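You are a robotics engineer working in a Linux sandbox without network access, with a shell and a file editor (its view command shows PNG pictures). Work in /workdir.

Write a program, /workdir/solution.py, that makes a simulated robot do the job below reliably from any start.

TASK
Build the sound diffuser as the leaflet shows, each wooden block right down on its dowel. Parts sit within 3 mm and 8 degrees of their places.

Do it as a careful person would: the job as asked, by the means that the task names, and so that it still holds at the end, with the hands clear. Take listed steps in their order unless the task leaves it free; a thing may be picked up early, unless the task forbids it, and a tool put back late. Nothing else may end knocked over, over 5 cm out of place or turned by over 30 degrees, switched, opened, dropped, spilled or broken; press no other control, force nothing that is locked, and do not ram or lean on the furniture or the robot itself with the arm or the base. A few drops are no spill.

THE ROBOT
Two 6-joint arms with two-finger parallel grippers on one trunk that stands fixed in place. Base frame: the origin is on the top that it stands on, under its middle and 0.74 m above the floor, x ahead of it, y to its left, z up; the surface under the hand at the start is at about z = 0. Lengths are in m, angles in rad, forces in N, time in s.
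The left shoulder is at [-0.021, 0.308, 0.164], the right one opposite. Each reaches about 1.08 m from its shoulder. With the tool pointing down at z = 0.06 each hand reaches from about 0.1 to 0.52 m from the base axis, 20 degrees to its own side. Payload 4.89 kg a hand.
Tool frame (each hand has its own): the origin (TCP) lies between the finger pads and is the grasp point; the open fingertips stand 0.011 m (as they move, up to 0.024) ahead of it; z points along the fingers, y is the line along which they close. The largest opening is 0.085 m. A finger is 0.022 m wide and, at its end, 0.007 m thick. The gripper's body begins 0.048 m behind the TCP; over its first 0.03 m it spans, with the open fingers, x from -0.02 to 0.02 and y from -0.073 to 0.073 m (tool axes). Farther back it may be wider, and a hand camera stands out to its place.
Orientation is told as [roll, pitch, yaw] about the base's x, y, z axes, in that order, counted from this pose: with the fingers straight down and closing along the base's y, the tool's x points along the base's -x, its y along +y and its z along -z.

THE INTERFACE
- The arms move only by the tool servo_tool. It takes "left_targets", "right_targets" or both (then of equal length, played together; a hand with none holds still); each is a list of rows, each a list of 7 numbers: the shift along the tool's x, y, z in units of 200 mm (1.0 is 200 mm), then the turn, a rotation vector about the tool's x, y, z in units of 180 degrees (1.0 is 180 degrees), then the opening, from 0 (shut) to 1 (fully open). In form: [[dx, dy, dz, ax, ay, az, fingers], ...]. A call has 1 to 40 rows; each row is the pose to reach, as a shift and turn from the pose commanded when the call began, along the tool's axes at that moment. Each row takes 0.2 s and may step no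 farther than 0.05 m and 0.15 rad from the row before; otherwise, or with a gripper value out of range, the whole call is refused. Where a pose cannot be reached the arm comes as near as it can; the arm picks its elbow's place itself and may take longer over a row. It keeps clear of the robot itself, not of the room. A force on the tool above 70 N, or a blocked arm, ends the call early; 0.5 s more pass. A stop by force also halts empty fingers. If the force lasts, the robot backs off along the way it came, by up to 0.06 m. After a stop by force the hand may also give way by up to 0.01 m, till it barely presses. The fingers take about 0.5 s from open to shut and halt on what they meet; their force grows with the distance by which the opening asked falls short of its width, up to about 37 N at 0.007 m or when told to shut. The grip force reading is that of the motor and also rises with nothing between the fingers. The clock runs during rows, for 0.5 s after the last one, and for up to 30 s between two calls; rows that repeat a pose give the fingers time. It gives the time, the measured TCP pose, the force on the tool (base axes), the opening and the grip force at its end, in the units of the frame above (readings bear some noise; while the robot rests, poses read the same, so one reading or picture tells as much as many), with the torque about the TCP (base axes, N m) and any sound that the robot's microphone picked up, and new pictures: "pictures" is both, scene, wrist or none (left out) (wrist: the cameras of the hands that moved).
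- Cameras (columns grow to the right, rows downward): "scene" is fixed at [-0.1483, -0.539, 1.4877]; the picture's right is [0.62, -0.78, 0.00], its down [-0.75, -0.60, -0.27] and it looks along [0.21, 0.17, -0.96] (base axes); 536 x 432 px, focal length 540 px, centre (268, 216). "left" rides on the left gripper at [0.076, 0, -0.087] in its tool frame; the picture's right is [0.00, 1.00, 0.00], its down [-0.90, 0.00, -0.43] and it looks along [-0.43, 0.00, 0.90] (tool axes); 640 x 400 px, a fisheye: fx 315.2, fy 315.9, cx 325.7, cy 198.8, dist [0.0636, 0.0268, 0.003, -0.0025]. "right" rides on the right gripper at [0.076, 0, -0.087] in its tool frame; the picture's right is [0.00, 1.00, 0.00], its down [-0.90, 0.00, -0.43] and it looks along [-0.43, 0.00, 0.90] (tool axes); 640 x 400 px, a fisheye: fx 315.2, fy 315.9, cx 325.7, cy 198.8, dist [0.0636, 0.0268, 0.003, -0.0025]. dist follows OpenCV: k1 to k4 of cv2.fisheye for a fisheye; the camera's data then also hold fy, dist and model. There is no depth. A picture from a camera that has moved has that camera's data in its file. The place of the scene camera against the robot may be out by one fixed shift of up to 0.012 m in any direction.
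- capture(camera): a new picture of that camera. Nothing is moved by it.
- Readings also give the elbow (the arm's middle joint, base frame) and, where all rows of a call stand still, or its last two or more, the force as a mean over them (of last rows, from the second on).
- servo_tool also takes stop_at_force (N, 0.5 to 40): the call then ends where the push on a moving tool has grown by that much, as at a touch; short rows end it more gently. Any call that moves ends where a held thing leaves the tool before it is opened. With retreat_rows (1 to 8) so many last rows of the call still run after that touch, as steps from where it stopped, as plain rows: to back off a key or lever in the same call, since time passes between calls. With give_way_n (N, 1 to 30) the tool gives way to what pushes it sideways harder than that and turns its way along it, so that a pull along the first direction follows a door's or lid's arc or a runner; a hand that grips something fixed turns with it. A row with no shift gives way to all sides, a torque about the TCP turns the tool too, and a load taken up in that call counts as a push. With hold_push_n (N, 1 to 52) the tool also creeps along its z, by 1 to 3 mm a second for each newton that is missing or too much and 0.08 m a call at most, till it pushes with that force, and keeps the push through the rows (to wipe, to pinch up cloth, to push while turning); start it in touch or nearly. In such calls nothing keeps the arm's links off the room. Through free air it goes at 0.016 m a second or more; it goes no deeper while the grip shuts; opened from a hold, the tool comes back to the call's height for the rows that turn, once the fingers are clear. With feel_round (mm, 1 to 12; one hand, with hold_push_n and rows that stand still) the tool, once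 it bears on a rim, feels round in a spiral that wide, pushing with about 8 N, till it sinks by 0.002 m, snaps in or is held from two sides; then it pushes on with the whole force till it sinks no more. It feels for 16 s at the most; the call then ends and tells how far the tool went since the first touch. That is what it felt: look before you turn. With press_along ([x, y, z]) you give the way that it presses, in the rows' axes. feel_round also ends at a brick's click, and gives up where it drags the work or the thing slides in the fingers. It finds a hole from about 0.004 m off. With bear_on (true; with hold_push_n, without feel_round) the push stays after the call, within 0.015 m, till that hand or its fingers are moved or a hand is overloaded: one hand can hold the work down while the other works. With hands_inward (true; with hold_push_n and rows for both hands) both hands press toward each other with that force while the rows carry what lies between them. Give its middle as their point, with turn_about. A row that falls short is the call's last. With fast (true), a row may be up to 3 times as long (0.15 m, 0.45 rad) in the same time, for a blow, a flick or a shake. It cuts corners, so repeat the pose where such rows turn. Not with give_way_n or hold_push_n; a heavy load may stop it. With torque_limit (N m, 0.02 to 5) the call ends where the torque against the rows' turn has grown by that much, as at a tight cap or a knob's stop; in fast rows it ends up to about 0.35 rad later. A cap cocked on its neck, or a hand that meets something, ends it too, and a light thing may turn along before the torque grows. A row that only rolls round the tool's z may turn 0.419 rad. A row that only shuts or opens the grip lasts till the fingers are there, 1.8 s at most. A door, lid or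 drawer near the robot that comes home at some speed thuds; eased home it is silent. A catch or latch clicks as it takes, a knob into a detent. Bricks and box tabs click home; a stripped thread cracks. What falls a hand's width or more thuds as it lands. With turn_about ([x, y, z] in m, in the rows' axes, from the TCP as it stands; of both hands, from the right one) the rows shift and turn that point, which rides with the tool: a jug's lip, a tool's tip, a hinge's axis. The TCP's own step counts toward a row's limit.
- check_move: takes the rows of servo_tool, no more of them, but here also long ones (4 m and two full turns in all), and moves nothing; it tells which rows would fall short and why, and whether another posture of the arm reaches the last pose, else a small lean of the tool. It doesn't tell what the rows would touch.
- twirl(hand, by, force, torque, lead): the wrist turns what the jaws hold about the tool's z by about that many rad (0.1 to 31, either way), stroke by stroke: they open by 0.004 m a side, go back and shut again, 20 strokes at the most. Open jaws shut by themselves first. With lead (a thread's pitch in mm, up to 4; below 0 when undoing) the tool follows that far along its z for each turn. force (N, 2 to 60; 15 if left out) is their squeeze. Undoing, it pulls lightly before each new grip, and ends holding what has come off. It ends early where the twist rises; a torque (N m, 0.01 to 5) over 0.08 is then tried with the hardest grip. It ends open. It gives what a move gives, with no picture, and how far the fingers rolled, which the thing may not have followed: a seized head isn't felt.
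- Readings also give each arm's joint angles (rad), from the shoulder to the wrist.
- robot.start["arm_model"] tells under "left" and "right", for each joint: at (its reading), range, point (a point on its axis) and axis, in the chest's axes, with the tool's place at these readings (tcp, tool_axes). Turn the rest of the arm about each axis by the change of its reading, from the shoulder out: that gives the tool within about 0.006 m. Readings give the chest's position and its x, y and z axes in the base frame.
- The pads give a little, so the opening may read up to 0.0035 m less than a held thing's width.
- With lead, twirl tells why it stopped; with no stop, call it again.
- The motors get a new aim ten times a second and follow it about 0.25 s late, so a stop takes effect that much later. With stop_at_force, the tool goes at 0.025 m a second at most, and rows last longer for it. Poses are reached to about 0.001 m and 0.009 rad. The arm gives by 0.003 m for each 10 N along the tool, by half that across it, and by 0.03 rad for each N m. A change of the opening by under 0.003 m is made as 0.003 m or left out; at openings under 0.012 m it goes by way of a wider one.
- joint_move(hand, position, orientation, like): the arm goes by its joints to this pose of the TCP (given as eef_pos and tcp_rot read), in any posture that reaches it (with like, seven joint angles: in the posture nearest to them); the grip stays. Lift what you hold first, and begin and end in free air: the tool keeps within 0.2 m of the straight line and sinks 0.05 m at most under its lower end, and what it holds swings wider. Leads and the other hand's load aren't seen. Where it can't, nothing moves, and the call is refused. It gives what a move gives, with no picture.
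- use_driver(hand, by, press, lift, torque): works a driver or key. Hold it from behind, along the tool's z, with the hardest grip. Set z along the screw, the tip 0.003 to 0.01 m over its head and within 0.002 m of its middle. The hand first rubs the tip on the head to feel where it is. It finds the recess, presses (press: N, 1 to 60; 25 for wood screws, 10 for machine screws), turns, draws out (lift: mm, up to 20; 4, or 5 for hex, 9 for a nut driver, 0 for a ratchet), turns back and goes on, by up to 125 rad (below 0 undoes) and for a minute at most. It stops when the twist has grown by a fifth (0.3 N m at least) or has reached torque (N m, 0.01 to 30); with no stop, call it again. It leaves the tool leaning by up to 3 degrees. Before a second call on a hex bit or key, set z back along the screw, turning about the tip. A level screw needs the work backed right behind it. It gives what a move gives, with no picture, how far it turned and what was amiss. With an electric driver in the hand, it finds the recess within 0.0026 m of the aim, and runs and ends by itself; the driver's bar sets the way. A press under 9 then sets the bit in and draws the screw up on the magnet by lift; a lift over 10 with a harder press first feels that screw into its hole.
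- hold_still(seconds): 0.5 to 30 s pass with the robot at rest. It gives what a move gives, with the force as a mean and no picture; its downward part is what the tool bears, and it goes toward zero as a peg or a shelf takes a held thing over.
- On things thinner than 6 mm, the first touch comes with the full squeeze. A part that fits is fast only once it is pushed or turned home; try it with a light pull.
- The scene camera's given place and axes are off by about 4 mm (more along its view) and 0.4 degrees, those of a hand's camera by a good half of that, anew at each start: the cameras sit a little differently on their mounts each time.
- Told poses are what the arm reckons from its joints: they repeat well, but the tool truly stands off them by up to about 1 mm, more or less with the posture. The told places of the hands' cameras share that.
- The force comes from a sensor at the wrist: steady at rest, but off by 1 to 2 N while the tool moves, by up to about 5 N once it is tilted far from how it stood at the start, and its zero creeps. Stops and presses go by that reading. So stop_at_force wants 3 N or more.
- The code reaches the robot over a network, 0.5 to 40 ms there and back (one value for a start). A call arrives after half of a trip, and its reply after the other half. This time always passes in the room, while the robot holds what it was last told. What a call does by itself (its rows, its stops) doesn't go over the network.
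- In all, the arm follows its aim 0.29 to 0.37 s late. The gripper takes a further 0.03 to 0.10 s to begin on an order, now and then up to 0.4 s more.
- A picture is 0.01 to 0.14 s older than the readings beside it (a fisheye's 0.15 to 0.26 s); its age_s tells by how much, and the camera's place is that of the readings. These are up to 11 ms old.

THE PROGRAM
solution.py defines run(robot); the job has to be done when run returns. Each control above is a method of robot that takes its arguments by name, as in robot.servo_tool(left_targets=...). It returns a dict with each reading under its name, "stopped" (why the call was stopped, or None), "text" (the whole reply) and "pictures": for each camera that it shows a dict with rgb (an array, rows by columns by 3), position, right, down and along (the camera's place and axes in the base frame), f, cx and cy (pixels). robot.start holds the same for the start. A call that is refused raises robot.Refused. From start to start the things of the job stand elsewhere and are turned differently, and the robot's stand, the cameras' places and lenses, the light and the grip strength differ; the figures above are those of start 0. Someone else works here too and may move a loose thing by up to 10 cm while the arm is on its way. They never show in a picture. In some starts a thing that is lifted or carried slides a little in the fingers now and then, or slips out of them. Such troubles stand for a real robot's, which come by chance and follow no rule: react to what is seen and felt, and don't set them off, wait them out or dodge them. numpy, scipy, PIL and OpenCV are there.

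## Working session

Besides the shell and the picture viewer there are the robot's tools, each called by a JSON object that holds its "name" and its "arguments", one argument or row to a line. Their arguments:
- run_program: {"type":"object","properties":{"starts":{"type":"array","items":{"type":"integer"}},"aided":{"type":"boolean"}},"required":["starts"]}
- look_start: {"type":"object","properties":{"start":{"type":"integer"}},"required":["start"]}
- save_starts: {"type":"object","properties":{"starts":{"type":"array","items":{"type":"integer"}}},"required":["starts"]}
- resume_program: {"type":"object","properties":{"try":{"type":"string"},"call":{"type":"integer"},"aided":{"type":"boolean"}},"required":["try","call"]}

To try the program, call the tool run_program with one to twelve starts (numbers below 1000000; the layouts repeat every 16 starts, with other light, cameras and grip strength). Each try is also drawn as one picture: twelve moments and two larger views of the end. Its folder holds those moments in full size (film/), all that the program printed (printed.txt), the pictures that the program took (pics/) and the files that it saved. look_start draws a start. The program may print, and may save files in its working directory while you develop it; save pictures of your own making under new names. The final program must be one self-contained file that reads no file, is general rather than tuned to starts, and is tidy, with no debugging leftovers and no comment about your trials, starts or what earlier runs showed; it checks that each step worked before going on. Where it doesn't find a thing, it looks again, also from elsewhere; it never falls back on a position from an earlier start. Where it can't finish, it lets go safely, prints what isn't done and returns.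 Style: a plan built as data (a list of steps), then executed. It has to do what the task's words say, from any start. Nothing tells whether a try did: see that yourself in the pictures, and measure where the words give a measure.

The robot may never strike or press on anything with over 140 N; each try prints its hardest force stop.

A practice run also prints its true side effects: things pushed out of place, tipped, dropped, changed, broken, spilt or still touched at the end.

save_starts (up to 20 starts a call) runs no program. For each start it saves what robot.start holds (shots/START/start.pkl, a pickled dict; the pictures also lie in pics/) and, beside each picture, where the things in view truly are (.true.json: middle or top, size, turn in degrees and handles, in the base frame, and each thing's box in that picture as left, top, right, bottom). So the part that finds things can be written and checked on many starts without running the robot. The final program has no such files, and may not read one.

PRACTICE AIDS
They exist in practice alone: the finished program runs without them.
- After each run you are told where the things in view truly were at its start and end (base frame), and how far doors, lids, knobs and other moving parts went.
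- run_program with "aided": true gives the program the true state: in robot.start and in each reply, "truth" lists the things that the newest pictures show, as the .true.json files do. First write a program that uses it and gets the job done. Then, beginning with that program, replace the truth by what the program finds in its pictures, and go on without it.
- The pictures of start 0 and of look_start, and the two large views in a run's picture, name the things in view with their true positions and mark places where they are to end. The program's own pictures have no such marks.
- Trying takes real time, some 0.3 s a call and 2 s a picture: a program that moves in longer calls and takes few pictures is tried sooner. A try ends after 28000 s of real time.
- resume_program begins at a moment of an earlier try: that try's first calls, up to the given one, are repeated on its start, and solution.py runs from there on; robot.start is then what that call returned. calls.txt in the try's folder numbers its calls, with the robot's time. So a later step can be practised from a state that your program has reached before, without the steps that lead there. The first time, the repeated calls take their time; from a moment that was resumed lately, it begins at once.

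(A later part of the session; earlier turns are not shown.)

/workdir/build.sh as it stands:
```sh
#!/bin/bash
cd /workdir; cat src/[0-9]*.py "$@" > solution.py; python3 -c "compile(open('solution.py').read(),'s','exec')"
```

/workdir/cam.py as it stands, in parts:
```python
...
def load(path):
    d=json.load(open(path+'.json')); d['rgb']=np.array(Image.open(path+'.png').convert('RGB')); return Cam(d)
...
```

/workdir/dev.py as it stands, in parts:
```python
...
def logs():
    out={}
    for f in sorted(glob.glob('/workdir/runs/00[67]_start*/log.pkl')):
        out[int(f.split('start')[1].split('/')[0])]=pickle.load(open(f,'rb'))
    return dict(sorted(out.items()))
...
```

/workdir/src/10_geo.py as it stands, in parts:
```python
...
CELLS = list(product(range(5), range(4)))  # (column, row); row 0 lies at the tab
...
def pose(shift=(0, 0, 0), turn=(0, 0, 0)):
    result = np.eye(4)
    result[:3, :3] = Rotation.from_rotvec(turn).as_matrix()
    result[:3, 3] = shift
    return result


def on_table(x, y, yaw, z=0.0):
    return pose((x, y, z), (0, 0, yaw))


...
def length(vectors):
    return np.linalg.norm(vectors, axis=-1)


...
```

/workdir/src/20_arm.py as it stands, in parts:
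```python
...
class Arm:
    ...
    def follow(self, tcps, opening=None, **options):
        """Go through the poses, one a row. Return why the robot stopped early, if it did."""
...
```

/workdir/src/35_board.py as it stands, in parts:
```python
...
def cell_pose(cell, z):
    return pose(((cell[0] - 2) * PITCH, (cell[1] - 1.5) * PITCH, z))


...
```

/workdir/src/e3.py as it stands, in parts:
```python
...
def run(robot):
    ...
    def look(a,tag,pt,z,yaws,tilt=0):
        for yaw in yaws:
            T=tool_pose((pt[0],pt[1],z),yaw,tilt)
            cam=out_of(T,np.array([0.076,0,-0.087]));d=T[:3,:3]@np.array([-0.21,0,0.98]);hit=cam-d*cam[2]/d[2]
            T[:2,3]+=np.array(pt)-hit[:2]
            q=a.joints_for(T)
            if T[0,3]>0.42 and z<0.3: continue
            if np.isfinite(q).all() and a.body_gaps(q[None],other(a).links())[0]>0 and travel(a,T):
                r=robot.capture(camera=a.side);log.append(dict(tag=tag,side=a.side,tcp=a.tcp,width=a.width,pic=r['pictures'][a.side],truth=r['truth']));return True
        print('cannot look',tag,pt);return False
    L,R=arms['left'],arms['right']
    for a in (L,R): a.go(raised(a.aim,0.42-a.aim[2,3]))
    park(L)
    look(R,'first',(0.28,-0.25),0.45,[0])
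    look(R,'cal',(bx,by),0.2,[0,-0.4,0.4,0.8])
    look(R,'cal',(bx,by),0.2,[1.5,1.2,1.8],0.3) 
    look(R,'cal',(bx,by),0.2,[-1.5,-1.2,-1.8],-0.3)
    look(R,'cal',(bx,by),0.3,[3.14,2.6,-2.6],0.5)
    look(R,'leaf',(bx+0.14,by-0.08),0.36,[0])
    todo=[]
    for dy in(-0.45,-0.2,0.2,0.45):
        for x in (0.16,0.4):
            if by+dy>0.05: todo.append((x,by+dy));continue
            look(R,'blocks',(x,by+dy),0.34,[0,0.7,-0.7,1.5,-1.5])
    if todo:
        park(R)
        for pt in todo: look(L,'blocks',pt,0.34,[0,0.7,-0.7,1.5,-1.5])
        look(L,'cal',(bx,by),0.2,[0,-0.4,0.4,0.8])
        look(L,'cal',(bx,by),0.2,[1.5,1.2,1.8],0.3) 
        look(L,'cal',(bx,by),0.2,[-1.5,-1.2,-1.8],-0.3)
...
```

View /workdir/v/a.png

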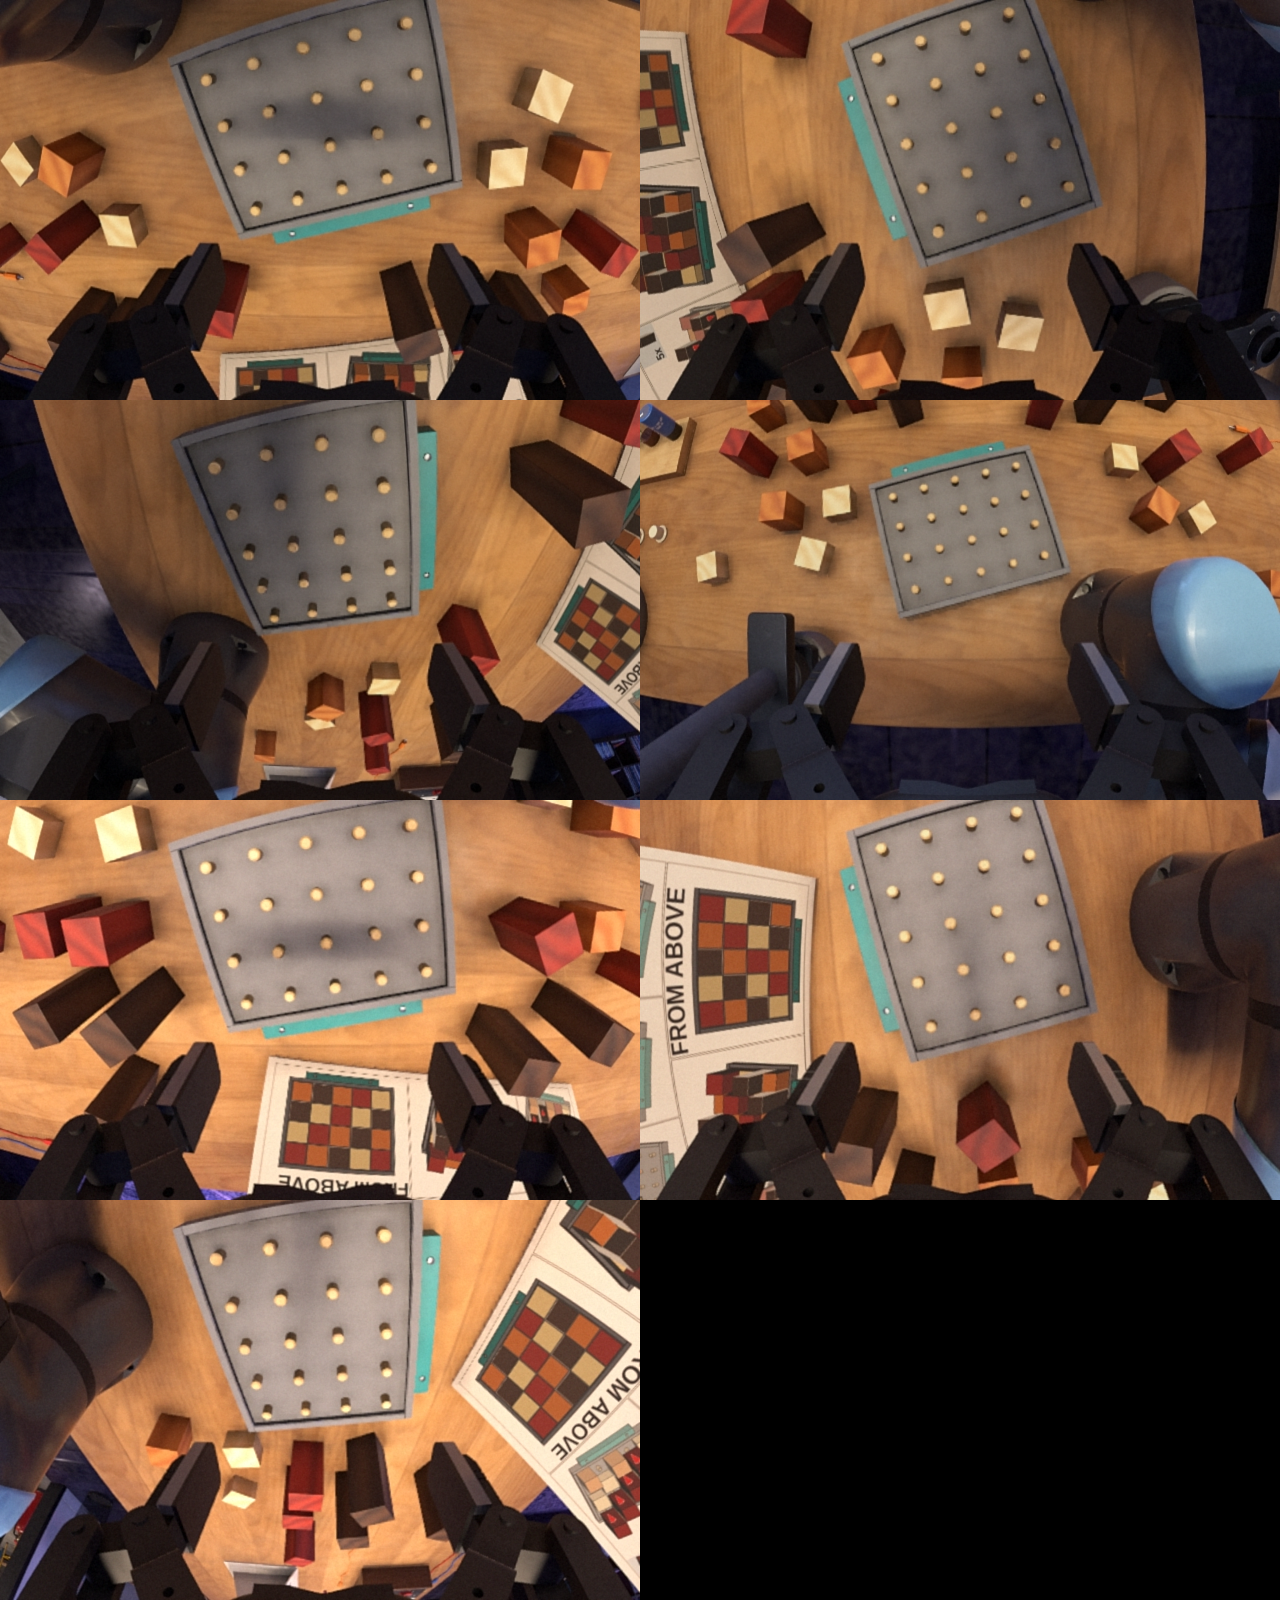

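```bash
cd /workdir && cat > t3.py <<'E'
exec(open('dev.py').read())
import json
for s in range(16):
    T={}
    for f in glob.glob(f'shots/{s}/**/*.true.json',recursive=True):
        d=json.load(open(f))
        for t in (d if isinstance(d,list) else d.get('things',d)):
            T[t['name'],tuple(t['centre'])]=t
    d=pickle.load(open(f'shots/{s}/start.pkl','rb'))
    b=[t for t in T.values() if 'board' in t['name']][0]
    B=on_table(*b['centre'][:2],np.radians(b['yaw']))@pose((0,0.008,0))
    cells=np.array([(B@cell_pose(c,0))[:2,3] for c in CELLS])
    rr=length(cells-[0.06,-0.42]);rl=length(cells-[0.06,0.42])
    P=np.array([t['centre'][:2] for t in T.values() if t is not b])
    print(s,b['centre'][:2],b['yaw'],'r right %.2f-%.2f left %.2f-%.2f'%(rr.min(),rr.max(),rl.min(),rl.max()),len(P),'blocks r',np.sort(length(P-[0.06,-0.42]))[:4].round(2),'y %.2f %.2f'%(P[:,1].min(),P[:,1].max()),np.round(d['left_eef_pos'],2),np.round(d['right_eef_pos'],2), d['chest position'])
E
python3 t3.py
```

```text
0 [0.297, -0.32] -90.0 r right 0.18-0.36 left 0.68-0.88 15 blocks r [0.17 0.21 0.28 0.29] y -0.75 0.13 [ 0.55 -0.1   0.26] [ 0.21 -0.92  0.31] [-0.0, 0.0, 0.1641]
1 [0.265, -0.077] -88.0 r right 0.30-0.51 left 0.44-0.64 15 blocks r [0.12 0.14 0.18 0.23] y -0.59 0.34 [0.58 0.27 0.33] [ 0.44 -0.59  0.37] [0.0002, 0.0001, 0.1641]
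2 [0.256, -0.305] -93.0 r right 0.14-0.33 left 0.65-0.85 15 blocks r [0.13 0.17 0.23 0.28] y -0.76 0.11 [ 0.47 -0.06  0.25] [ 0.35 -0.89  0.28] [-0.0001, -0.0001, 0.1642]
3 [0.268, -0.4] -93.0 r right 0.15-0.30 left 0.75-0.95 15 blocks r [0.12 0.26 0.27 0.3 ] y -0.88 0.03 [ 0.47 -0.06  0.27] [ 0.34 -0.93  0.27] [-0.0001, -0.0, 0.1639]
4 [0.32, -0.325] -82.0 r right 0.22-0.37 left 0.70-0.89 15 blocks r [0.2  0.21 0.24 0.26] y -0.79 0.12 [ 0.39 -0.04  0.32] [ 0.39 -0.51  0.31] [-0.0, -0.0001, 0.1641]
5 [0.305, -0.428] 101.0 r right 0.17-0.33 left 0.80-0.97 15 blocks r [0.17 0.24 0.31 0.32] y -0.84 0.03 [ 0.56 -0.07  0.31] [ 0.35 -0.9   0.27] [0.0, 0.0001, 0.1638]
6 [0.254, -0.063] -86.0 r right 0.31-0.52 left 0.42-0.62 15 blocks r [0.13 0.14 0.2  0.26] y -0.55 0.35 [0.58 0.41 0.27] [ 0.53 -0.18  0.29] [-0.0, 0.0, 0.1638]
7 [0.3, -0.198] -87.0 r right 0.23-0.44 left 0.57-0.77 15 blocks r [0.15 0.16 0.26 0.27] y -0.67 0.18 [0.47 0.01 0.3 ] [ 0.38 -0.87  0.3 ] [0.0, -0.0001, 0.164]
8 [0.297, -0.42] -90.0 r right 0.18-0.32 left 0.78-0.97 15 blocks r [0.19 0.3  0.32 0.35] y -0.84 -0.04 [ 0.38 -0.07  0.3 ] [ 0.21 -0.92  0.31] [0.0001, -0.0, 0.1641]
9 [0.312, -0.323] -88.0 r right 0.20-0.37 left 0.69-0.89 15 blocks r [0.13 0.19 0.21 0.24] y -0.76 0.12 [ 0.38 -0.06  0.32] [ 0.35 -0.89  0.27] [0.0002, 0.0, 0.164]
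10 [0.286, -0.512] -7.0 r right 0.15-0.34 left 0.86-1.04 15 blocks r [0.17 0.28 0.28 0.35] y -0.96 -0.16 [ 0.39 -0.05  0.3 ] [ 0.35 -0.9   0.24] [-0.0001, 0.0001, 0.164]
11 [0.294, -0.325] 22.0 r right 0.17-0.34 left 0.71-0.85 15 blocks r [0.17 0.22 0.22 0.26] y -0.74 0.13 [ 0.47 -0.07  0.28] [ 0.35 -0.89  0.34] [-0.0, 0.0, 0.164]
12 [0.195, -0.218] 105.0 r right 0.14-0.34 left 0.57-0.74 15 blocks r [0.17 0.22 0.24 0.26] y -0.70 0.17 [ 0.47 -0.07  0.25] [ 0.32 -0.79  0.34] [0.0001, 0.0, 0.1638]
13 [0.318, -0.399] -90.0 r right 0.20-0.35 left 0.76-0.96 15 blocks r [0.17 0.27 0.3  0.3 ] y -0.88 0.01 [ 0.39 -0.05  0.31] [ 0.21 -0.92  0.32] [0.0002, 0.0001, 0.1639]
14 [0.288, -0.041] -94.0 r right 0.34-0.55 left 0.41-0.62 15 blocks r [0.18 0.2  0.22 0.27] y -0.46 0.40 [0.47 0.42 0.31] [ 0.56 -0.05  0.28] [-0.0001, 0.0001, 0.1639]
15 [0.297, -0.42] -90.0 r right 0.18-0.32 left 0.78-0.97 15 blocks r [0.2  0.24 0.27 0.31] y -0.88 -0.05 [ 0.56 -0.04  0.31] [ 0.21 -0.93  0.33] [0.0002, -0.0, 0.1641]
```

```bash
cd /workdir && python3 - <<'E'
s=open('src/e3.py').read()
s=s.replace("r=robot.capture(camera=a.side);","a.follow([a.aim]*2,pictures='wrist');r=a.reply;")
s=s.replace("    look(R,'leaf',(bx+0.14,by-0.08),0.36,[0])\n","    look(R,'leaf',(bx+0.14,by-0.08),0.36,[0])\n    look(R,'leaf',(0.5,by+0.1),0.36,[0,0.4,-0.4],0.4)\n    look(R,'leaf',(0.5,by-0.1),0.4,[1.5,1.2,-1.2],0.0)\n")
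s=s.replace("for dy in(-0.45,-0.2,0.2,0.45):","for dy in(-0.55,-0.25,0.25,0.55):")
open('src/e3.py','w').write(s)
E
./build.sh src/e3.py
```

```text
(no output)
```

{"name": "run_program", "arguments": {
  "starts": [0,2,5,6,10,11,12,14],
  "aided": true
}}

```text
start 0: the program ran to its end; ended at 136 s after 49 calls; force stops 0; side effects: none; picture: runs/007_start0/film.png
truly, at the start (base frame, m): dowel board middle [0.297, -0.32, 0.016], turned -90.0 degrees; padauk block middle [0.365, -0.75, 0.04], turned -115.0 degrees; maple block middle [0.275, -0.697, 0.015], turned 2.0 degrees; walnut block middle [0.419, -0.678, 0.053], turned -107.0 degrees; cherry block middle [0.188, -0.74, 0.028], turned 96.0 degrees; padauk block middle [0.299, -0.585, 0.04], turned -106.0 degrees; cherry block middle [0.189, -0.58, 0.028], turned -79.0 degrees; walnut block middle [0.397, -0.595, 0.053], turned -77.0 degrees; cherry block middle [0.308, 0.133, 0.028], turned 60.0 degrees; padauk block middle [0.331, -0.498, 0.04], turned -69.0 degrees; maple block middle [0.219, -0.489, 0.015], turned 132.0 degrees; walnut block middle [0.407, -0.525, 0.053], turned -95.0 degrees; maple block middle [0.103, 0.045, 0.015], turned 19.0 degrees; padauk block middle [0.303, 0.04, 0.04], turned 31.0 degrees; maple block middle [0.225, 0.006, 0.015], turned -66.0 degrees; walnut block middle [0.421, -0.065, 0.053], turned -95.0 degrees
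truly, at the end (base frame, m): dowel board middle [0.297, -0.32, 0.016], turned -90.0 degrees; padauk block middle [0.365, -0.75, 0.04], turned -115.0 degrees; maple block middle [0.275, -0.697, 0.015], turned 2.0 degrees; walnut block middle [0.419, -0.678, 0.053], turned -107.0 degrees; cherry block middle [0.188, -0.74, 0.028], turned 96.0 degrees; padauk block middle [0.299, -0.585, 0.04], turned -106.0 degrees; cherry block middle [0.189, -0.58, 0.028], turned -79.0 degrees; walnut block middle [0.397, -0.595, 0.053], turned -77.0 degrees; cherry block middle [0.308, 0.133, 0.028], turned 60.0 degrees; padauk block middle [0.331, -0.498, 0.04], turned -69.0 degrees; maple block middle [0.219, -0.489, 0.015], turned 132.0 degrees; walnut block middle [0.407, -0.525, 0.053], turned -95.0 degrees; maple block middle [0.103, 0.045, 0.015], turned 19.0 degrees; padauk block middle [0.303, 0.04, 0.04], turned 31.0 degrees; maple block middle [0.225, 0.006, 0.015], turned -66.0 degrees; walnut block middle [0.421, -0.065, 0.053], turned -95.0 degrees

start 2: the program ran to its end; ended at 134 s after 50 calls; force stops 0; side effects: none; picture: runs/007_start2/film.png
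truly, at the start (base frame, m): dowel board middle [0.256, -0.305, 0.016], turned -93.0 degrees; padauk block middle [0.36, -0.74, 0.04], turned -179.0 degrees; maple block middle [0.192, -0.664, 0.015], turned -156.0 degrees; walnut block middle [0.482, -0.666, 0.053], turned -101.0 degrees; cherry block middle [0.151, -0.764, 0.028], turned 9.0 degrees; padauk block middle [0.283, -0.582, 0.04], turned -101.0 degrees; cherry block middle [0.118, -0.54, 0.028], turned -65.0 degrees; walnut block middle [0.416, -0.595, 0.053], turned -108.0 degrees; cherry block middle [0.291, 0.099, 0.028], turned 37.0 degrees; padauk block middle [0.28, -0.471, 0.04], turned 177.0 degrees; maple block middle [0.206, -0.509, 0.015], turned -100.0 degrees; walnut block middle [0.416, -0.46, 0.053], turned -121.0 degrees; maple block middle [0.201, 0.107, 0.015], turned -80.0 degrees; padauk block middle [0.394, 0.014, 0.04], turned -76.0 degrees; maple block middle [0.318, 0.025, 0.015], turned -89.0 degrees; walnut block middle [0.372, -0.057, 0.053], turned -56.0 degrees
truly, at the end (base frame, m): dowel board middle [0.256, -0.305, 0.016], turned -93.0 degrees; padauk block middle [0.36, -0.74, 0.04], turned -179.0 degrees; maple block middle [0.192, -0.664, 0.015], turned -156.0 degrees; walnut block middle [0.482, -0.666, 0.053], turned -101.0 degrees; cherry block middle [0.151, -0.764, 0.028], turned 9.0 degrees; padauk block middle [0.283, -0.582, 0.04], turned -101.0 degrees; cherry block middle [0.118, -0.54, 0.028], turned -65.0 degrees; walnut block middle [0.416, -0.595, 0.053], turned -108.0 degrees; cherry block middle [0.291, 0.099, 0.028], turned 37.0 degrees; padauk block middle [0.28, -0.471, 0.04], turned 177.0 degrees; maple block middle [0.206, -0.509, 0.015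], turned -100.0 degrees; walnut block middle [0.416, -0.46, 0.053], turned -121.0 degrees; maple block middle [0.201, 0.107, 0.015], turned -80.0 degrees; padauk block middle [0.394, 0.014, 0.04], turned -76.0 degrees; maple block middle [0.318, 0.025, 0.015], turned -89.0 degrees; walnut block middle [0.372, -0.057, 0.053], turned -56.0 degrees

start 5: the program ran to its end; ended at 116 s after 43 calls; force stops 0; side effects: none; picture: runs/007_start5/film.png
truly, at the start (base frame, m): dowel board middle [0.305, -0.428, 0.016], turned 101.0 degrees; padauk block middle [0.289, -0.837, 0.04], turned -122.0 degrees; maple block middle [0.193, -0.713, 0.015], turned -123.0 degrees; walnut block middle [0.482, -0.658, 0.053], turned -116.0 degrees; cherry block middle [0.09, -0.737, 0.028], turned 87.0 degrees; padauk block middle [0.286, -0.674, 0.04], turned -92.0 degrees; cherry block middle [0.123, -0.583, 0.028], turned -99.0 degrees; walnut block middle [0.361, -0.68, 0.053], turned -76.0 degrees; cherry block middle [0.325, 0.031, 0.028], turned -161.0 degrees; padauk block middle [0.296, -0.618, 0.04], turned -91.0 degrees; maple block middle [0.214, -0.604, 0.015], turned -82.0 degrees; walnut block middle [0.371, -0.601, 0.053], turned -61.0 degrees; maple block middle [0.087, -0.092, 0.015], turned 19.0 degrees; padauk block middle [0.336, -0.08, 0.04], turned -105.0 degrees; maple block middle [0.182, -0.082, 0.015], turned -124.0 degrees; walnut block middle [0.383, -0.164, 0.053], turned -110.0 degrees
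truly, at the end (base frame, m): dowel board middle [0.305, -0.428, 0.016], turned 101.0 degrees; padauk block middle [0.289, -0.837, 0.04], turned -122.0 degrees; maple block middle [0.193, -0.713, 0.015], turned -123.0 degrees; walnut block middle [0.482, -0.658, 0.053], turned -116.0 degrees; cherry block middle [0.09, -0.737, 0.028], turned 87.0 degrees; padauk block middle [0.286, -0.674, 0.04], turned -92.0 degrees; cherry block middle [0.123, -0.583, 0.028], turned -99.0 degrees; walnut block middle [0.361, -0.68, 0.053], turned -76.0 degrees; cherry block middle [0.325, 0.031, 0.028], turned -161.0 degrees; padauk block middle [0.296, -0.618, 0.04], turned -91.0 degrees; maple block middle [0.214, -0.604, 0.015], turned -82.0 degrees; walnut block middle [0.371, -0.601, 0.053], turned -61.0 degrees; maple block middle [0.087, -0.092, 0.015], turned 19.0 degrees; padauk block middle [0.336, -0.08, 0.04], turned -105.0 degrees; maple block middle [0.182, -0.082, 0.015], turned -124.0 degrees; walnut block middle [0.383, -0.164, 0.053], turned -110.0 degrees
cannot look cal (0.305, -0.428)
cannot look cal (0.305, -0.428)

start 6: the program ran to its end; ended at 123 s after 46 calls; force stops 0; side effects: none; picture: runs/007_start6/film.png
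truly, at the start (base frame, m): dowel board middle [0.254, -0.063, 0.016], turned -86.0 degrees; padauk block middle [0.319, -0.436, 0.04], turned -22.0 degrees; maple block middle [0.199, -0.431, 0.015], turned -79.0 degrees; walnut block middle [0.426, -0.422, 0.053], turned -109.0 degrees; cherry block middle [0.283, -0.548, 0.028], turned -23.0 degrees; padauk block middle [0.37, -0.349, 0.04], turned -172.0 degrees; cherry block middle [0.152, -0.326, 0.028], turned -64.0 degrees; walnut block middle [0.464, -0.325, 0.053], turned -113.0 degrees; cherry block middle [0.307, 0.352, 0.028], turned -72.0 degrees; padauk block middle [0.289, -0.276, 0.04], turned -147.0 degrees; maple block middle [0.165, -0.251, 0.015], turned -99.0 degrees; walnut block middle [0.373, -0.228, 0.053], turned -92.0 degrees; maple block middle [0.113, 0.275, 0.015], turned -73.0 degrees; padauk block middle [0.368, 0.198, 0.04], turned -116.0 degrees; maple block middle [0.267, 0.27, 0.015], turned 163.0 degrees; walnut block middle [0.436, 0.217, 0.053], turned -81.0 degrees
truly, at the end (base frame, m): dowel board middle [0.254, -0.063, 0.016], turned -86.0 degrees; padauk block middle [0.319, -0.436, 0.04], turned -22.0 degrees; maple block middle [0.199, -0.431, 0.015], turned -79.0 degrees; walnut block middle [0.426, -0.422, 0.053], turned -109.0 degrees; cherry block middle [0.283, -0.548, 0.028], turned -23.0 degrees; padauk block middle [0.37, -0.349, 0.04], turned -172.0 degrees; cherry block middle [0.152, -0.326, 0.028], turned -64.0 degrees; walnut block middle [0.464, -0.325, 0.053], turned -113.0 degrees; cherry block middle [0.307, 0.352, 0.028], turned -72.0 degrees; padauk block middle [0.289, -0.276, 0.04], turned -147.0 degrees; maple block middle [0.165, -0.251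, 0.015], turned -99.0 degrees; walnut block middle [0.373, -0.228, 0.053], turned -92.0 degrees; padauk block middle [0.368, 0.198, 0.04], turned -116.0 degrees; maple block middle [0.267, 0.27, 0.015], turned 163.0 degrees; walnut block middle [0.436, 0.217, 0.053], turned -81.0 degrees; maple block middle [0.215, 0.121, 0.015], turned -76.0 degrees
cannot look blocks (0.16, 0.48700000000000004)

start 10: the program ran to its end; ended at 91 s after 38 calls; force stops 0; side effects: none; picture: runs/007_start10/film.png
truly, at the start (base frame, m): dowel board middle [0.286, -0.512, 0.016], turned -7.0 degrees; padauk block middle [0.293, -0.958, 0.04], turned 124.0 degrees; maple block middle [0.284, -0.878, 0.015], turned -63.0 degrees; walnut block middle [0.42, -0.854, 0.053], turned -70.0 degrees; cherry block middle [0.056, -0.931, 0.028], turned -55.0 degrees; padauk block middle [0.298, -0.785, 0.04], turned -67.0 degrees; cherry block middle [0.101, -0.767, 0.028], turned -125.0 degrees; walnut block middle [0.377, -0.772, 0.053], turned -89.0 degrees; cherry block middle [0.338, -0.172, 0.028], turned 134.0 degrees; padauk block middle [0.278, -0.709, 0.04], turned -118.0 degrees; maple block middle [0.149, -0.683, 0.015], turned 107.0 degrees; walnut block middle [0.387, -0.687, 0.053], turned -94.0 degrees; maple block middle [0.157, -0.161, 0.015], turned -116.0 degrees; padauk block middle [0.461, -0.174, 0.04], turned -51.0 degrees; maple block middle [0.127, -0.26, 0.015], turned -85.0 degrees; walnut block middle [0.376, -0.249, 0.053], turned -105.0 degrees
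truly, at the end (base frame, m): dowel board middle [0.286, -0.512, 0.016], turned -7.0 degrees; padauk block middle [0.293, -0.958, 0.04], turned 124.0 degrees; maple block middle [0.284, -0.878, 0.015], turned -63.0 degrees; walnut block middle [0.42, -0.854, 0.053], turned -70.0 degrees; cherry block middle [0.056, -0.931, 0.028], turned -55.0 degrees; padauk block middle [0.298, -0.785, 0.04], turned -67.0 degrees; cherry block middle [0.101, -0.767, 0.028], turned -125.0 degrees; walnut block middle [0.377, -0.772, 0.053], turned -89.0 degrees; cherry block middle [0.338, -0.172, 0.028], turned 134.0 degrees; padauk block middle [0.278, -0.709, 0.04], turned -118.0 degrees; maple block middle [0.149, -0.683, 0.015], turned 107.0 degrees; walnut block middle [0.387, -0.687, 0.053], turned -94.0 degrees; maple block middle [0.157, -0.161, 0.015], turned -116.0 degrees; padauk block middle [0.461, -0.174, 0.04], turned -51.0 degrees; maple block middle [0.127, -0.26, 0.015], turned -85.0 degrees; walnut block middle [0.376, -0.249, 0.053], turned -105.0 degrees

start 11: the program ran to its end; ended at 135 s after 49 calls; force stops 0; side effects: none; picture: runs/007_start11/film.png
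truly, at the start (base frame, m): dowel board middle [0.294, -0.325, 0.016], turned 22.0 degrees; padauk block middle [0.321, -0.744, 0.04], turned 58.0 degrees; maple block middle [0.233, -0.667, 0.015], turned -158.0 degrees; walnut block middle [0.35, -0.671, 0.053], turned -120.0 degrees; cherry block middle [0.109, -0.639, 0.028], turned -96.0 degrees; padauk block middle [0.292, -0.594, 0.04], turned -63.0 degrees; cherry block middle [0.186, -0.597, 0.028], turned -88.0 degrees; walnut block middle [0.379, -0.591, 0.053], turned 2.0 degrees; cherry block middle [0.284, 0.029, 0.028], turned -5.0 degrees; padauk block middle [0.299, -0.521, 0.04], turned -52.0 degrees; maple block middle [0.196, -0.525, 0.015], turned -119.0 degrees; walnut block middle [0.373, -0.505, 0.053], turned -73.0 degrees; maple block middle [0.281, 0.134, 0.015], turned -122.0 degrees; padauk block middle [0.348, 0.041, 0.04], turned 20.0 degrees; maple block middle [0.254, -0.038, 0.015], turned -110.0 degrees; walnut block middle [0.466, -0.077, 0.053], turned -68.0 degrees
truly, at the end (base frame, m): dowel board middle [0.294, -0.325, 0.016], turned 22.0 degrees; padauk block middle [0.321, -0.744, 0.04], turned 58.0 degrees; maple block middle [0.233, -0.667, 0.015], turned -158.0 degrees; walnut block middle [0.35, -0.671, 0.053], turned -120.0 degrees; cherry block middle [0.109, -0.639, 0.028], turned -96.0 degrees; padauk block middle [0.292, -0.594, 0.04], turned -63.0 degrees; cherry block middle [0.186, -0.597, 0.028], turned -88.0 degrees; walnut block middle [0.379, -0.591, 0.053], turned 2.0 degrees; cherry block middle [0.284, 0.029, 0.028], turned -5.0 degrees; padauk block middle [0.299, -0.521, 0.04], turned -52.0 degrees; maple block middle [0.196, -0.525, 0.015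], turned -119.0 degrees; walnut block middle [0.373, -0.505, 0.053], turned -73.0 degrees; maple block middle [0.281, 0.134, 0.015], turned -122.0 degrees; padauk block middle [0.348, 0.041, 0.04], turned 20.0 degrees; maple block middle [0.254, -0.038, 0.015], turned -110.0 degrees; walnut block middle [0.466, -0.077, 0.053], turned -68.0 degrees

start 12: the program ran to its end; ended at 126 s after 46 calls; force stops 0; side effects: none; picture: runs/007_start12/film.png
truly, at the start (base frame, m): dowel board middle [0.195, -0.218, 0.016], turned 105.0 degrees; padauk block middle [0.336, -0.678, 0.04], turned 30.0 degrees; maple block middle [0.216, -0.572, 0.015], turned -59.0 degrees; walnut block middle [0.434, -0.541, 0.053], turned -101.0 degrees; cherry block middle [0.114, -0.699, 0.028], turned 175.0 degrees; padauk block middle [0.3, -0.518, 0.04], turned -58.0 degrees; cherry block middle [0.218, -0.484, 0.028], turned 56.0 degrees; walnut block middle [0.444, -0.481, 0.053], turned -89.0 degrees; cherry block middle [0.394, 0.1, 0.028], turned -70.0 degrees; padauk block middle [0.371, -0.33, 0.04], turned -102.0 degrees; maple block middle [0.297, -0.447, 0.015], turned -91.0 degrees; walnut block middle [0.386, -0.409, 0.053], turned 2.0 degrees; maple block middle [0.142, 0.172, 0.015], turned -79.0 degrees; padauk block middle [0.309, 0.104, 0.04], turned 71.0 degrees; maple block middle [0.153, -0.011, 0.015], turned -104.0 degrees; walnut block middle [0.394, 0.01, 0.053], turned -106.0 degrees
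truly, at the end (base frame, m): dowel board middle [0.195, -0.218, 0.016], turned 105.0 degrees; padauk block middle [0.336, -0.678, 0.04], turned 30.0 degrees; maple block middle [0.216, -0.572, 0.015], turned -59.0 degrees; walnut block middle [0.434, -0.541, 0.053], turned -101.0 degrees; cherry block middle [0.114, -0.699, 0.028], turned 175.0 degrees; padauk block middle [0.3, -0.518, 0.04], turned -58.0 degrees; cherry block middle [0.218, -0.484, 0.028], turned 56.0 degrees; walnut block middle [0.444, -0.481, 0.053], turned -89.0 degrees; cherry block middle [0.394, 0.1, 0.028], turned -70.0 degrees; padauk block middle [0.371, -0.33, 0.04], turned -102.0 degrees; maple block middle [0.297, -0.447, 0.015], turned -91.0 degrees; walnut block middle [0.386, -0.409, 0.053], turned 2.0 degrees; maple block middle [0.142, 0.172, 0.015], turned -79.0 degrees; padauk block middle [0.309, 0.104, 0.04], turned 71.0 degrees; maple block middle [0.153, -0.011, 0.015], turned -104.0 degrees; walnut block middle [0.394, 0.01, 0.053], turned -106.0 degrees
cannot look blocks (0.16, -0.46799999999999997)
cannot look blocks (0.16, 0.3320000000000001)

start 14: the program ran to its end; ended at 121 s after 46 calls; force stops 0; side effects: none; picture: runs/007_start14/film.png
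truly, at the start (base frame, m): dowel board middle [0.288, -0.041, 0.016], turned -94.0 degrees; padauk block middle [0.342, -0.44, 0.04], turned -65.0 degrees; maple block middle [0.162, -0.266, 0.015], turned -81.0 degrees; walnut block middle [0.46, -0.33, 0.053], turned -84.0 degrees; cherry block middle [0.261, -0.456, 0.028], turned -23.0 degrees; padauk block middle [0.353, -0.316, 0.04], turned -81.0 degrees; cherry block middle [0.227, -0.274, 0.028], turned -92.0 degrees; walnut block middle [0.462, -0.201, 0.053], turned -74.0 degrees; cherry block middle [0.339, 0.4, 0.028], turned -72.0 degrees; padauk block middle [0.279, -0.21, 0.04], turned -91.0 degrees; maple block middle [0.221, -0.205, 0.015], turned -98.0 degrees; walnut block middle [0.356, -0.247, 0.053], turned -90.0 degrees; maple block middle [0.15, 0.279, 0.015], turned -54.0 degrees; padauk block middle [0.38, 0.33, 0.04], turned -88.0 degrees; maple block middle [0.273, 0.321, 0.015], turned -22.0 degrees; walnut block middle [0.385, 0.257, 0.053], turned -63.0 degrees
truly, at the end (base frame, m): dowel board middle [0.288, -0.041, 0.016], turned -94.0 degrees; padauk block middle [0.342, -0.44, 0.04], turned -65.0 degrees; maple block middle [0.162, -0.266, 0.015], turned -81.0 degrees; walnut block middle [0.46, -0.33, 0.053], turned -84.0 degrees; cherry block middle [0.261, -0.456, 0.028], turned -23.0 degrees; padauk block middle [0.353, -0.316, 0.04], turned -81.0 degrees; cherry block middle [0.227, -0.274, 0.028], turned -92.0 degrees; walnut block middle [0.462, -0.201, 0.053], turned -74.0 degrees; cherry block middle [0.339, 0.4, 0.028], turned -72.0 degrees; padauk block middle [0.279, -0.21, 0.04], turned -91.0 degrees; maple block middle [0.221, -0.205, 0.015], turned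 -98.0 degrees; walnut block middle [0.356, -0.247, 0.053], turned -90.0 degrees; maple block middle [0.15, 0.279, 0.015], turned -54.0 degrees; padauk block middle [0.38, 0.33, 0.04], turned -88.0 degrees; maple block middle [0.273, 0.321, 0.015], turned -22.0 degrees; walnut block middle [0.385, 0.257, 0.053], turned -63.0 degrees
cannot look blocks (0.16, 0.509)
```

```bash
cd /workdir && sed -i 's/00\[67\]_start/007_start/' dev.py && python3 t1.py | cut -c1-260
```

```text
0 right 15 [np.float64(0.96), np.float64(0.94), np.float64(0.99), np.float64(1.0)] [ 0.   0.4  4.8  0.  -2.3  1.9] [-0.  -0.3 -4.1] 0.34 per view [[0.2, 0.2, -0.4, -0.4], [-0.1, -0.2, -0.0, 0.3], [-0.1, -0.0, -0.1, -0.9], [0.1, 0.1, -0.1, 1.0]] 0.2
0 left 15 [np.float64(0.96), np.float64(0.99), np.float64(0.97), np.float64(1.0)] [  0.5   2.9   1.5   0.8  -4.4 -11.4] [-0.   0.5  8.4] 0.31 per view [[0.1, 0.2, 0.1, 0.6], [0.1, -0.2, -0.2, 0.2], [0.0, -0.1, -0.3, -1.0], [0.0, 0.1, -0.2, -0.1]] 0.2
2 right 15 [np.float64(0.98), np.float64(0.96), np.float64(0.95), np.float64(0.99)] [ 1.1  1.   4.4  4.7 -3.6  8. ] [-0.1  0.4 -0.6] 0.33 per view [[0.3, 0.1, -0.3, 0.1], [-0.1, -0.1, 0.0, 0.3], [0.1, 0.2, -0.4, -0.5], [-0.1, -0.2, 0.2, 0.9]] 0.3
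2 left 15 [np.float64(0.93), np.float64(0.99), np.float64(0.97), np.float64(0.99)] [ 1.9  3.1  0.9  4.2 -3.7  7.9] [-0.4  0.6  0.3] 0.36 per view [[0.2, 0.1, -0.1, -0.7], [-0.1, -0.1, -0.2, 0.9], [0.0, 0.1, -0.4, -1.0], [0.1, -0.2, 0.6, 0.9]] 0.3
5 right 15 [np.float64(0.97), np.float64(0.98), np.float64(0.97)] [ 1.3  4.1 -0.8  6.1 -3.7 17. ] [  0.6   1.3 -18.5] 0.31 per view [[-0.0, -0.0, -0.2, -0.5], [-0.0, -0.0, -0.4, -0.0], [0.1, -0.0, 0.0, 0.8]] 0.2
5 left 15 [np.float64(0.95), np.float64(0.95), np.float64(0.95)] [ 2.4  3.7 -0.2  1.2 -6.4  8.8] [  0.2   1.2 -13.3] 0.33 per view [[0.0, -0.0, -0.4, 0.3], [0.0, 0.0, -0.0, -0.3], [-0.1, -0.0, 0.0, 0.7]] 0.2
6 right 16 [np.float64(0.95), np.float64(0.93), np.float64(0.94), np.float64(1.0)] [ 0.4 -0.5  0.7 -4.8  0.2  2.3] [ 0.1 -0.8  3. ] 0.38 per view [[-0.0, 0.1, -0.5, 0.5], [-0.0, 0.0, -0.0, 0.1], [0.1, -0.1, -0.1, -0.8], [0.1, -0.0, 0.3, 0.3]] 0.2
6 left 16 [np.float64(0.96), np.float64(0.95), np.float64(0.99), np.float64(1.0)] [ 0.8  2.5  0.7  4.7 -2.2  5.2] [-0.5 -0.3  2.4] 0.35 per view [[0.2, 0.1, -0.5, 0.5], [-0.0, -0.1, -0.1, -0.0], [0.0, 0.1, -0.2, -0.3], [-0.1, -0.2, 0.5, -0.1]] 0.3
10 right 15 [np.float64(0.95), np.float64(0.99), np.float64(0.99), np.float64(0.69)] [ 2.7  3.6 -3.5  0.9 -1.8 -4.9] [-0.   0.4 -3.8] 0.35 per view [[0.1, -0.2, -0.0, -0.5], [-0.2, 0.1, 0.1, 0.6], [0.1, -0.2, -0.7, 0.1], [-0.2, 0.0, 0.4, 0.3]] 0.3
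11 right 15 [np.float64(0.99), np.float64(0.98), np.float64(0.97), np.float64(1.0)] [-3.1  0.7 -2.4  2.  -0.3 -0.2] [0.1 1.  4.3] 0.31 per view [[0.0, -0.2, -0.3, -0.3], [-0.1, 0.1, 0.0, 0.4], [0.1, -0.1, -0.4, -0.2], [-0.1, 0.2, 0.5, -0.8]] 0.2
11 left 15 [np.float64(0.95), np.float64(0.99), np.float64(0.96), np.float64(1.0)] [1.  1.1 0.3 3.5 0.7 2.1] [-0.2 -0.5  0.6] 0.36 per view [[-0.0, -0.0, 0.0, -0.4], [0.0, 0.0, -0.2, -0.1], [-0.0, -0.2, -0.4, 0.2], [-0.1, 0.1, 0.3, -0.0]] 0.2
12 right 15 [np.float64(0.94), np.float64(0.95), np.float64(0.98), np.float64(1.0)] [ 2.1  2.5 -3.1  5.8 -6.8  5.5] [  1.   -0.2 -11.2] 0.36 per view [[-0.1, -0.2, 0.0, -0.8], [-0.0, 0.1, -0.1, 0.5], [-0.1, 0.1, -0.7, -1.3], [-0.1, 0.2, -0.1, 1.7]] 0.2
12 left 15 [np.float64(0.96), np.float64(0.99), np.float64(0.99), np.float64(0.99)] [ 1.5  1.8 -0.7  0.8 -3.7  7. ] [-0.7 -0.5 -7.3] 0.38 per view [[-0.2, 0.1, -0.2, -0.9], [0.2, 0.1, -0.4, 1.8], [-0.2, -0.1, -0.4, -0.5], [0.0, 0.1, 0.5, 0.8]] 0.2
14 right 15 [np.float64(0.96), np.float64(0.91), np.float64(0.96), np.float64(0.99)] [-3.4  4.3 -1.5  5.2  5.5 -3.8] [-1.4 -0.6 11.1] 0.31 per view [[0.1, 0.0, -0.1, 0.7], [0.0, -0.1, -0.0, -1.0], [0.1, 0.1, -0.3, 0.5], [-0.1, -0.3, 0.5, -0.5]] 0.2
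14 left 15 [np.float64(0.94), np.float64(0.97), np.float64(0.97), np.float64(1.0)] [-0.5  3.3 -9.7  7.  10.5 -3.9] [-0.2 -0.  12. ] 0.3 per view [[0.2, 0.1, -0.2, 0.3], [-0.1, -0.1, 0.4, -0.1], [0.1, 0.2, -0.5, 0.1], [-0.1, -0.1, -0.1, -0.1]] 0.2
```

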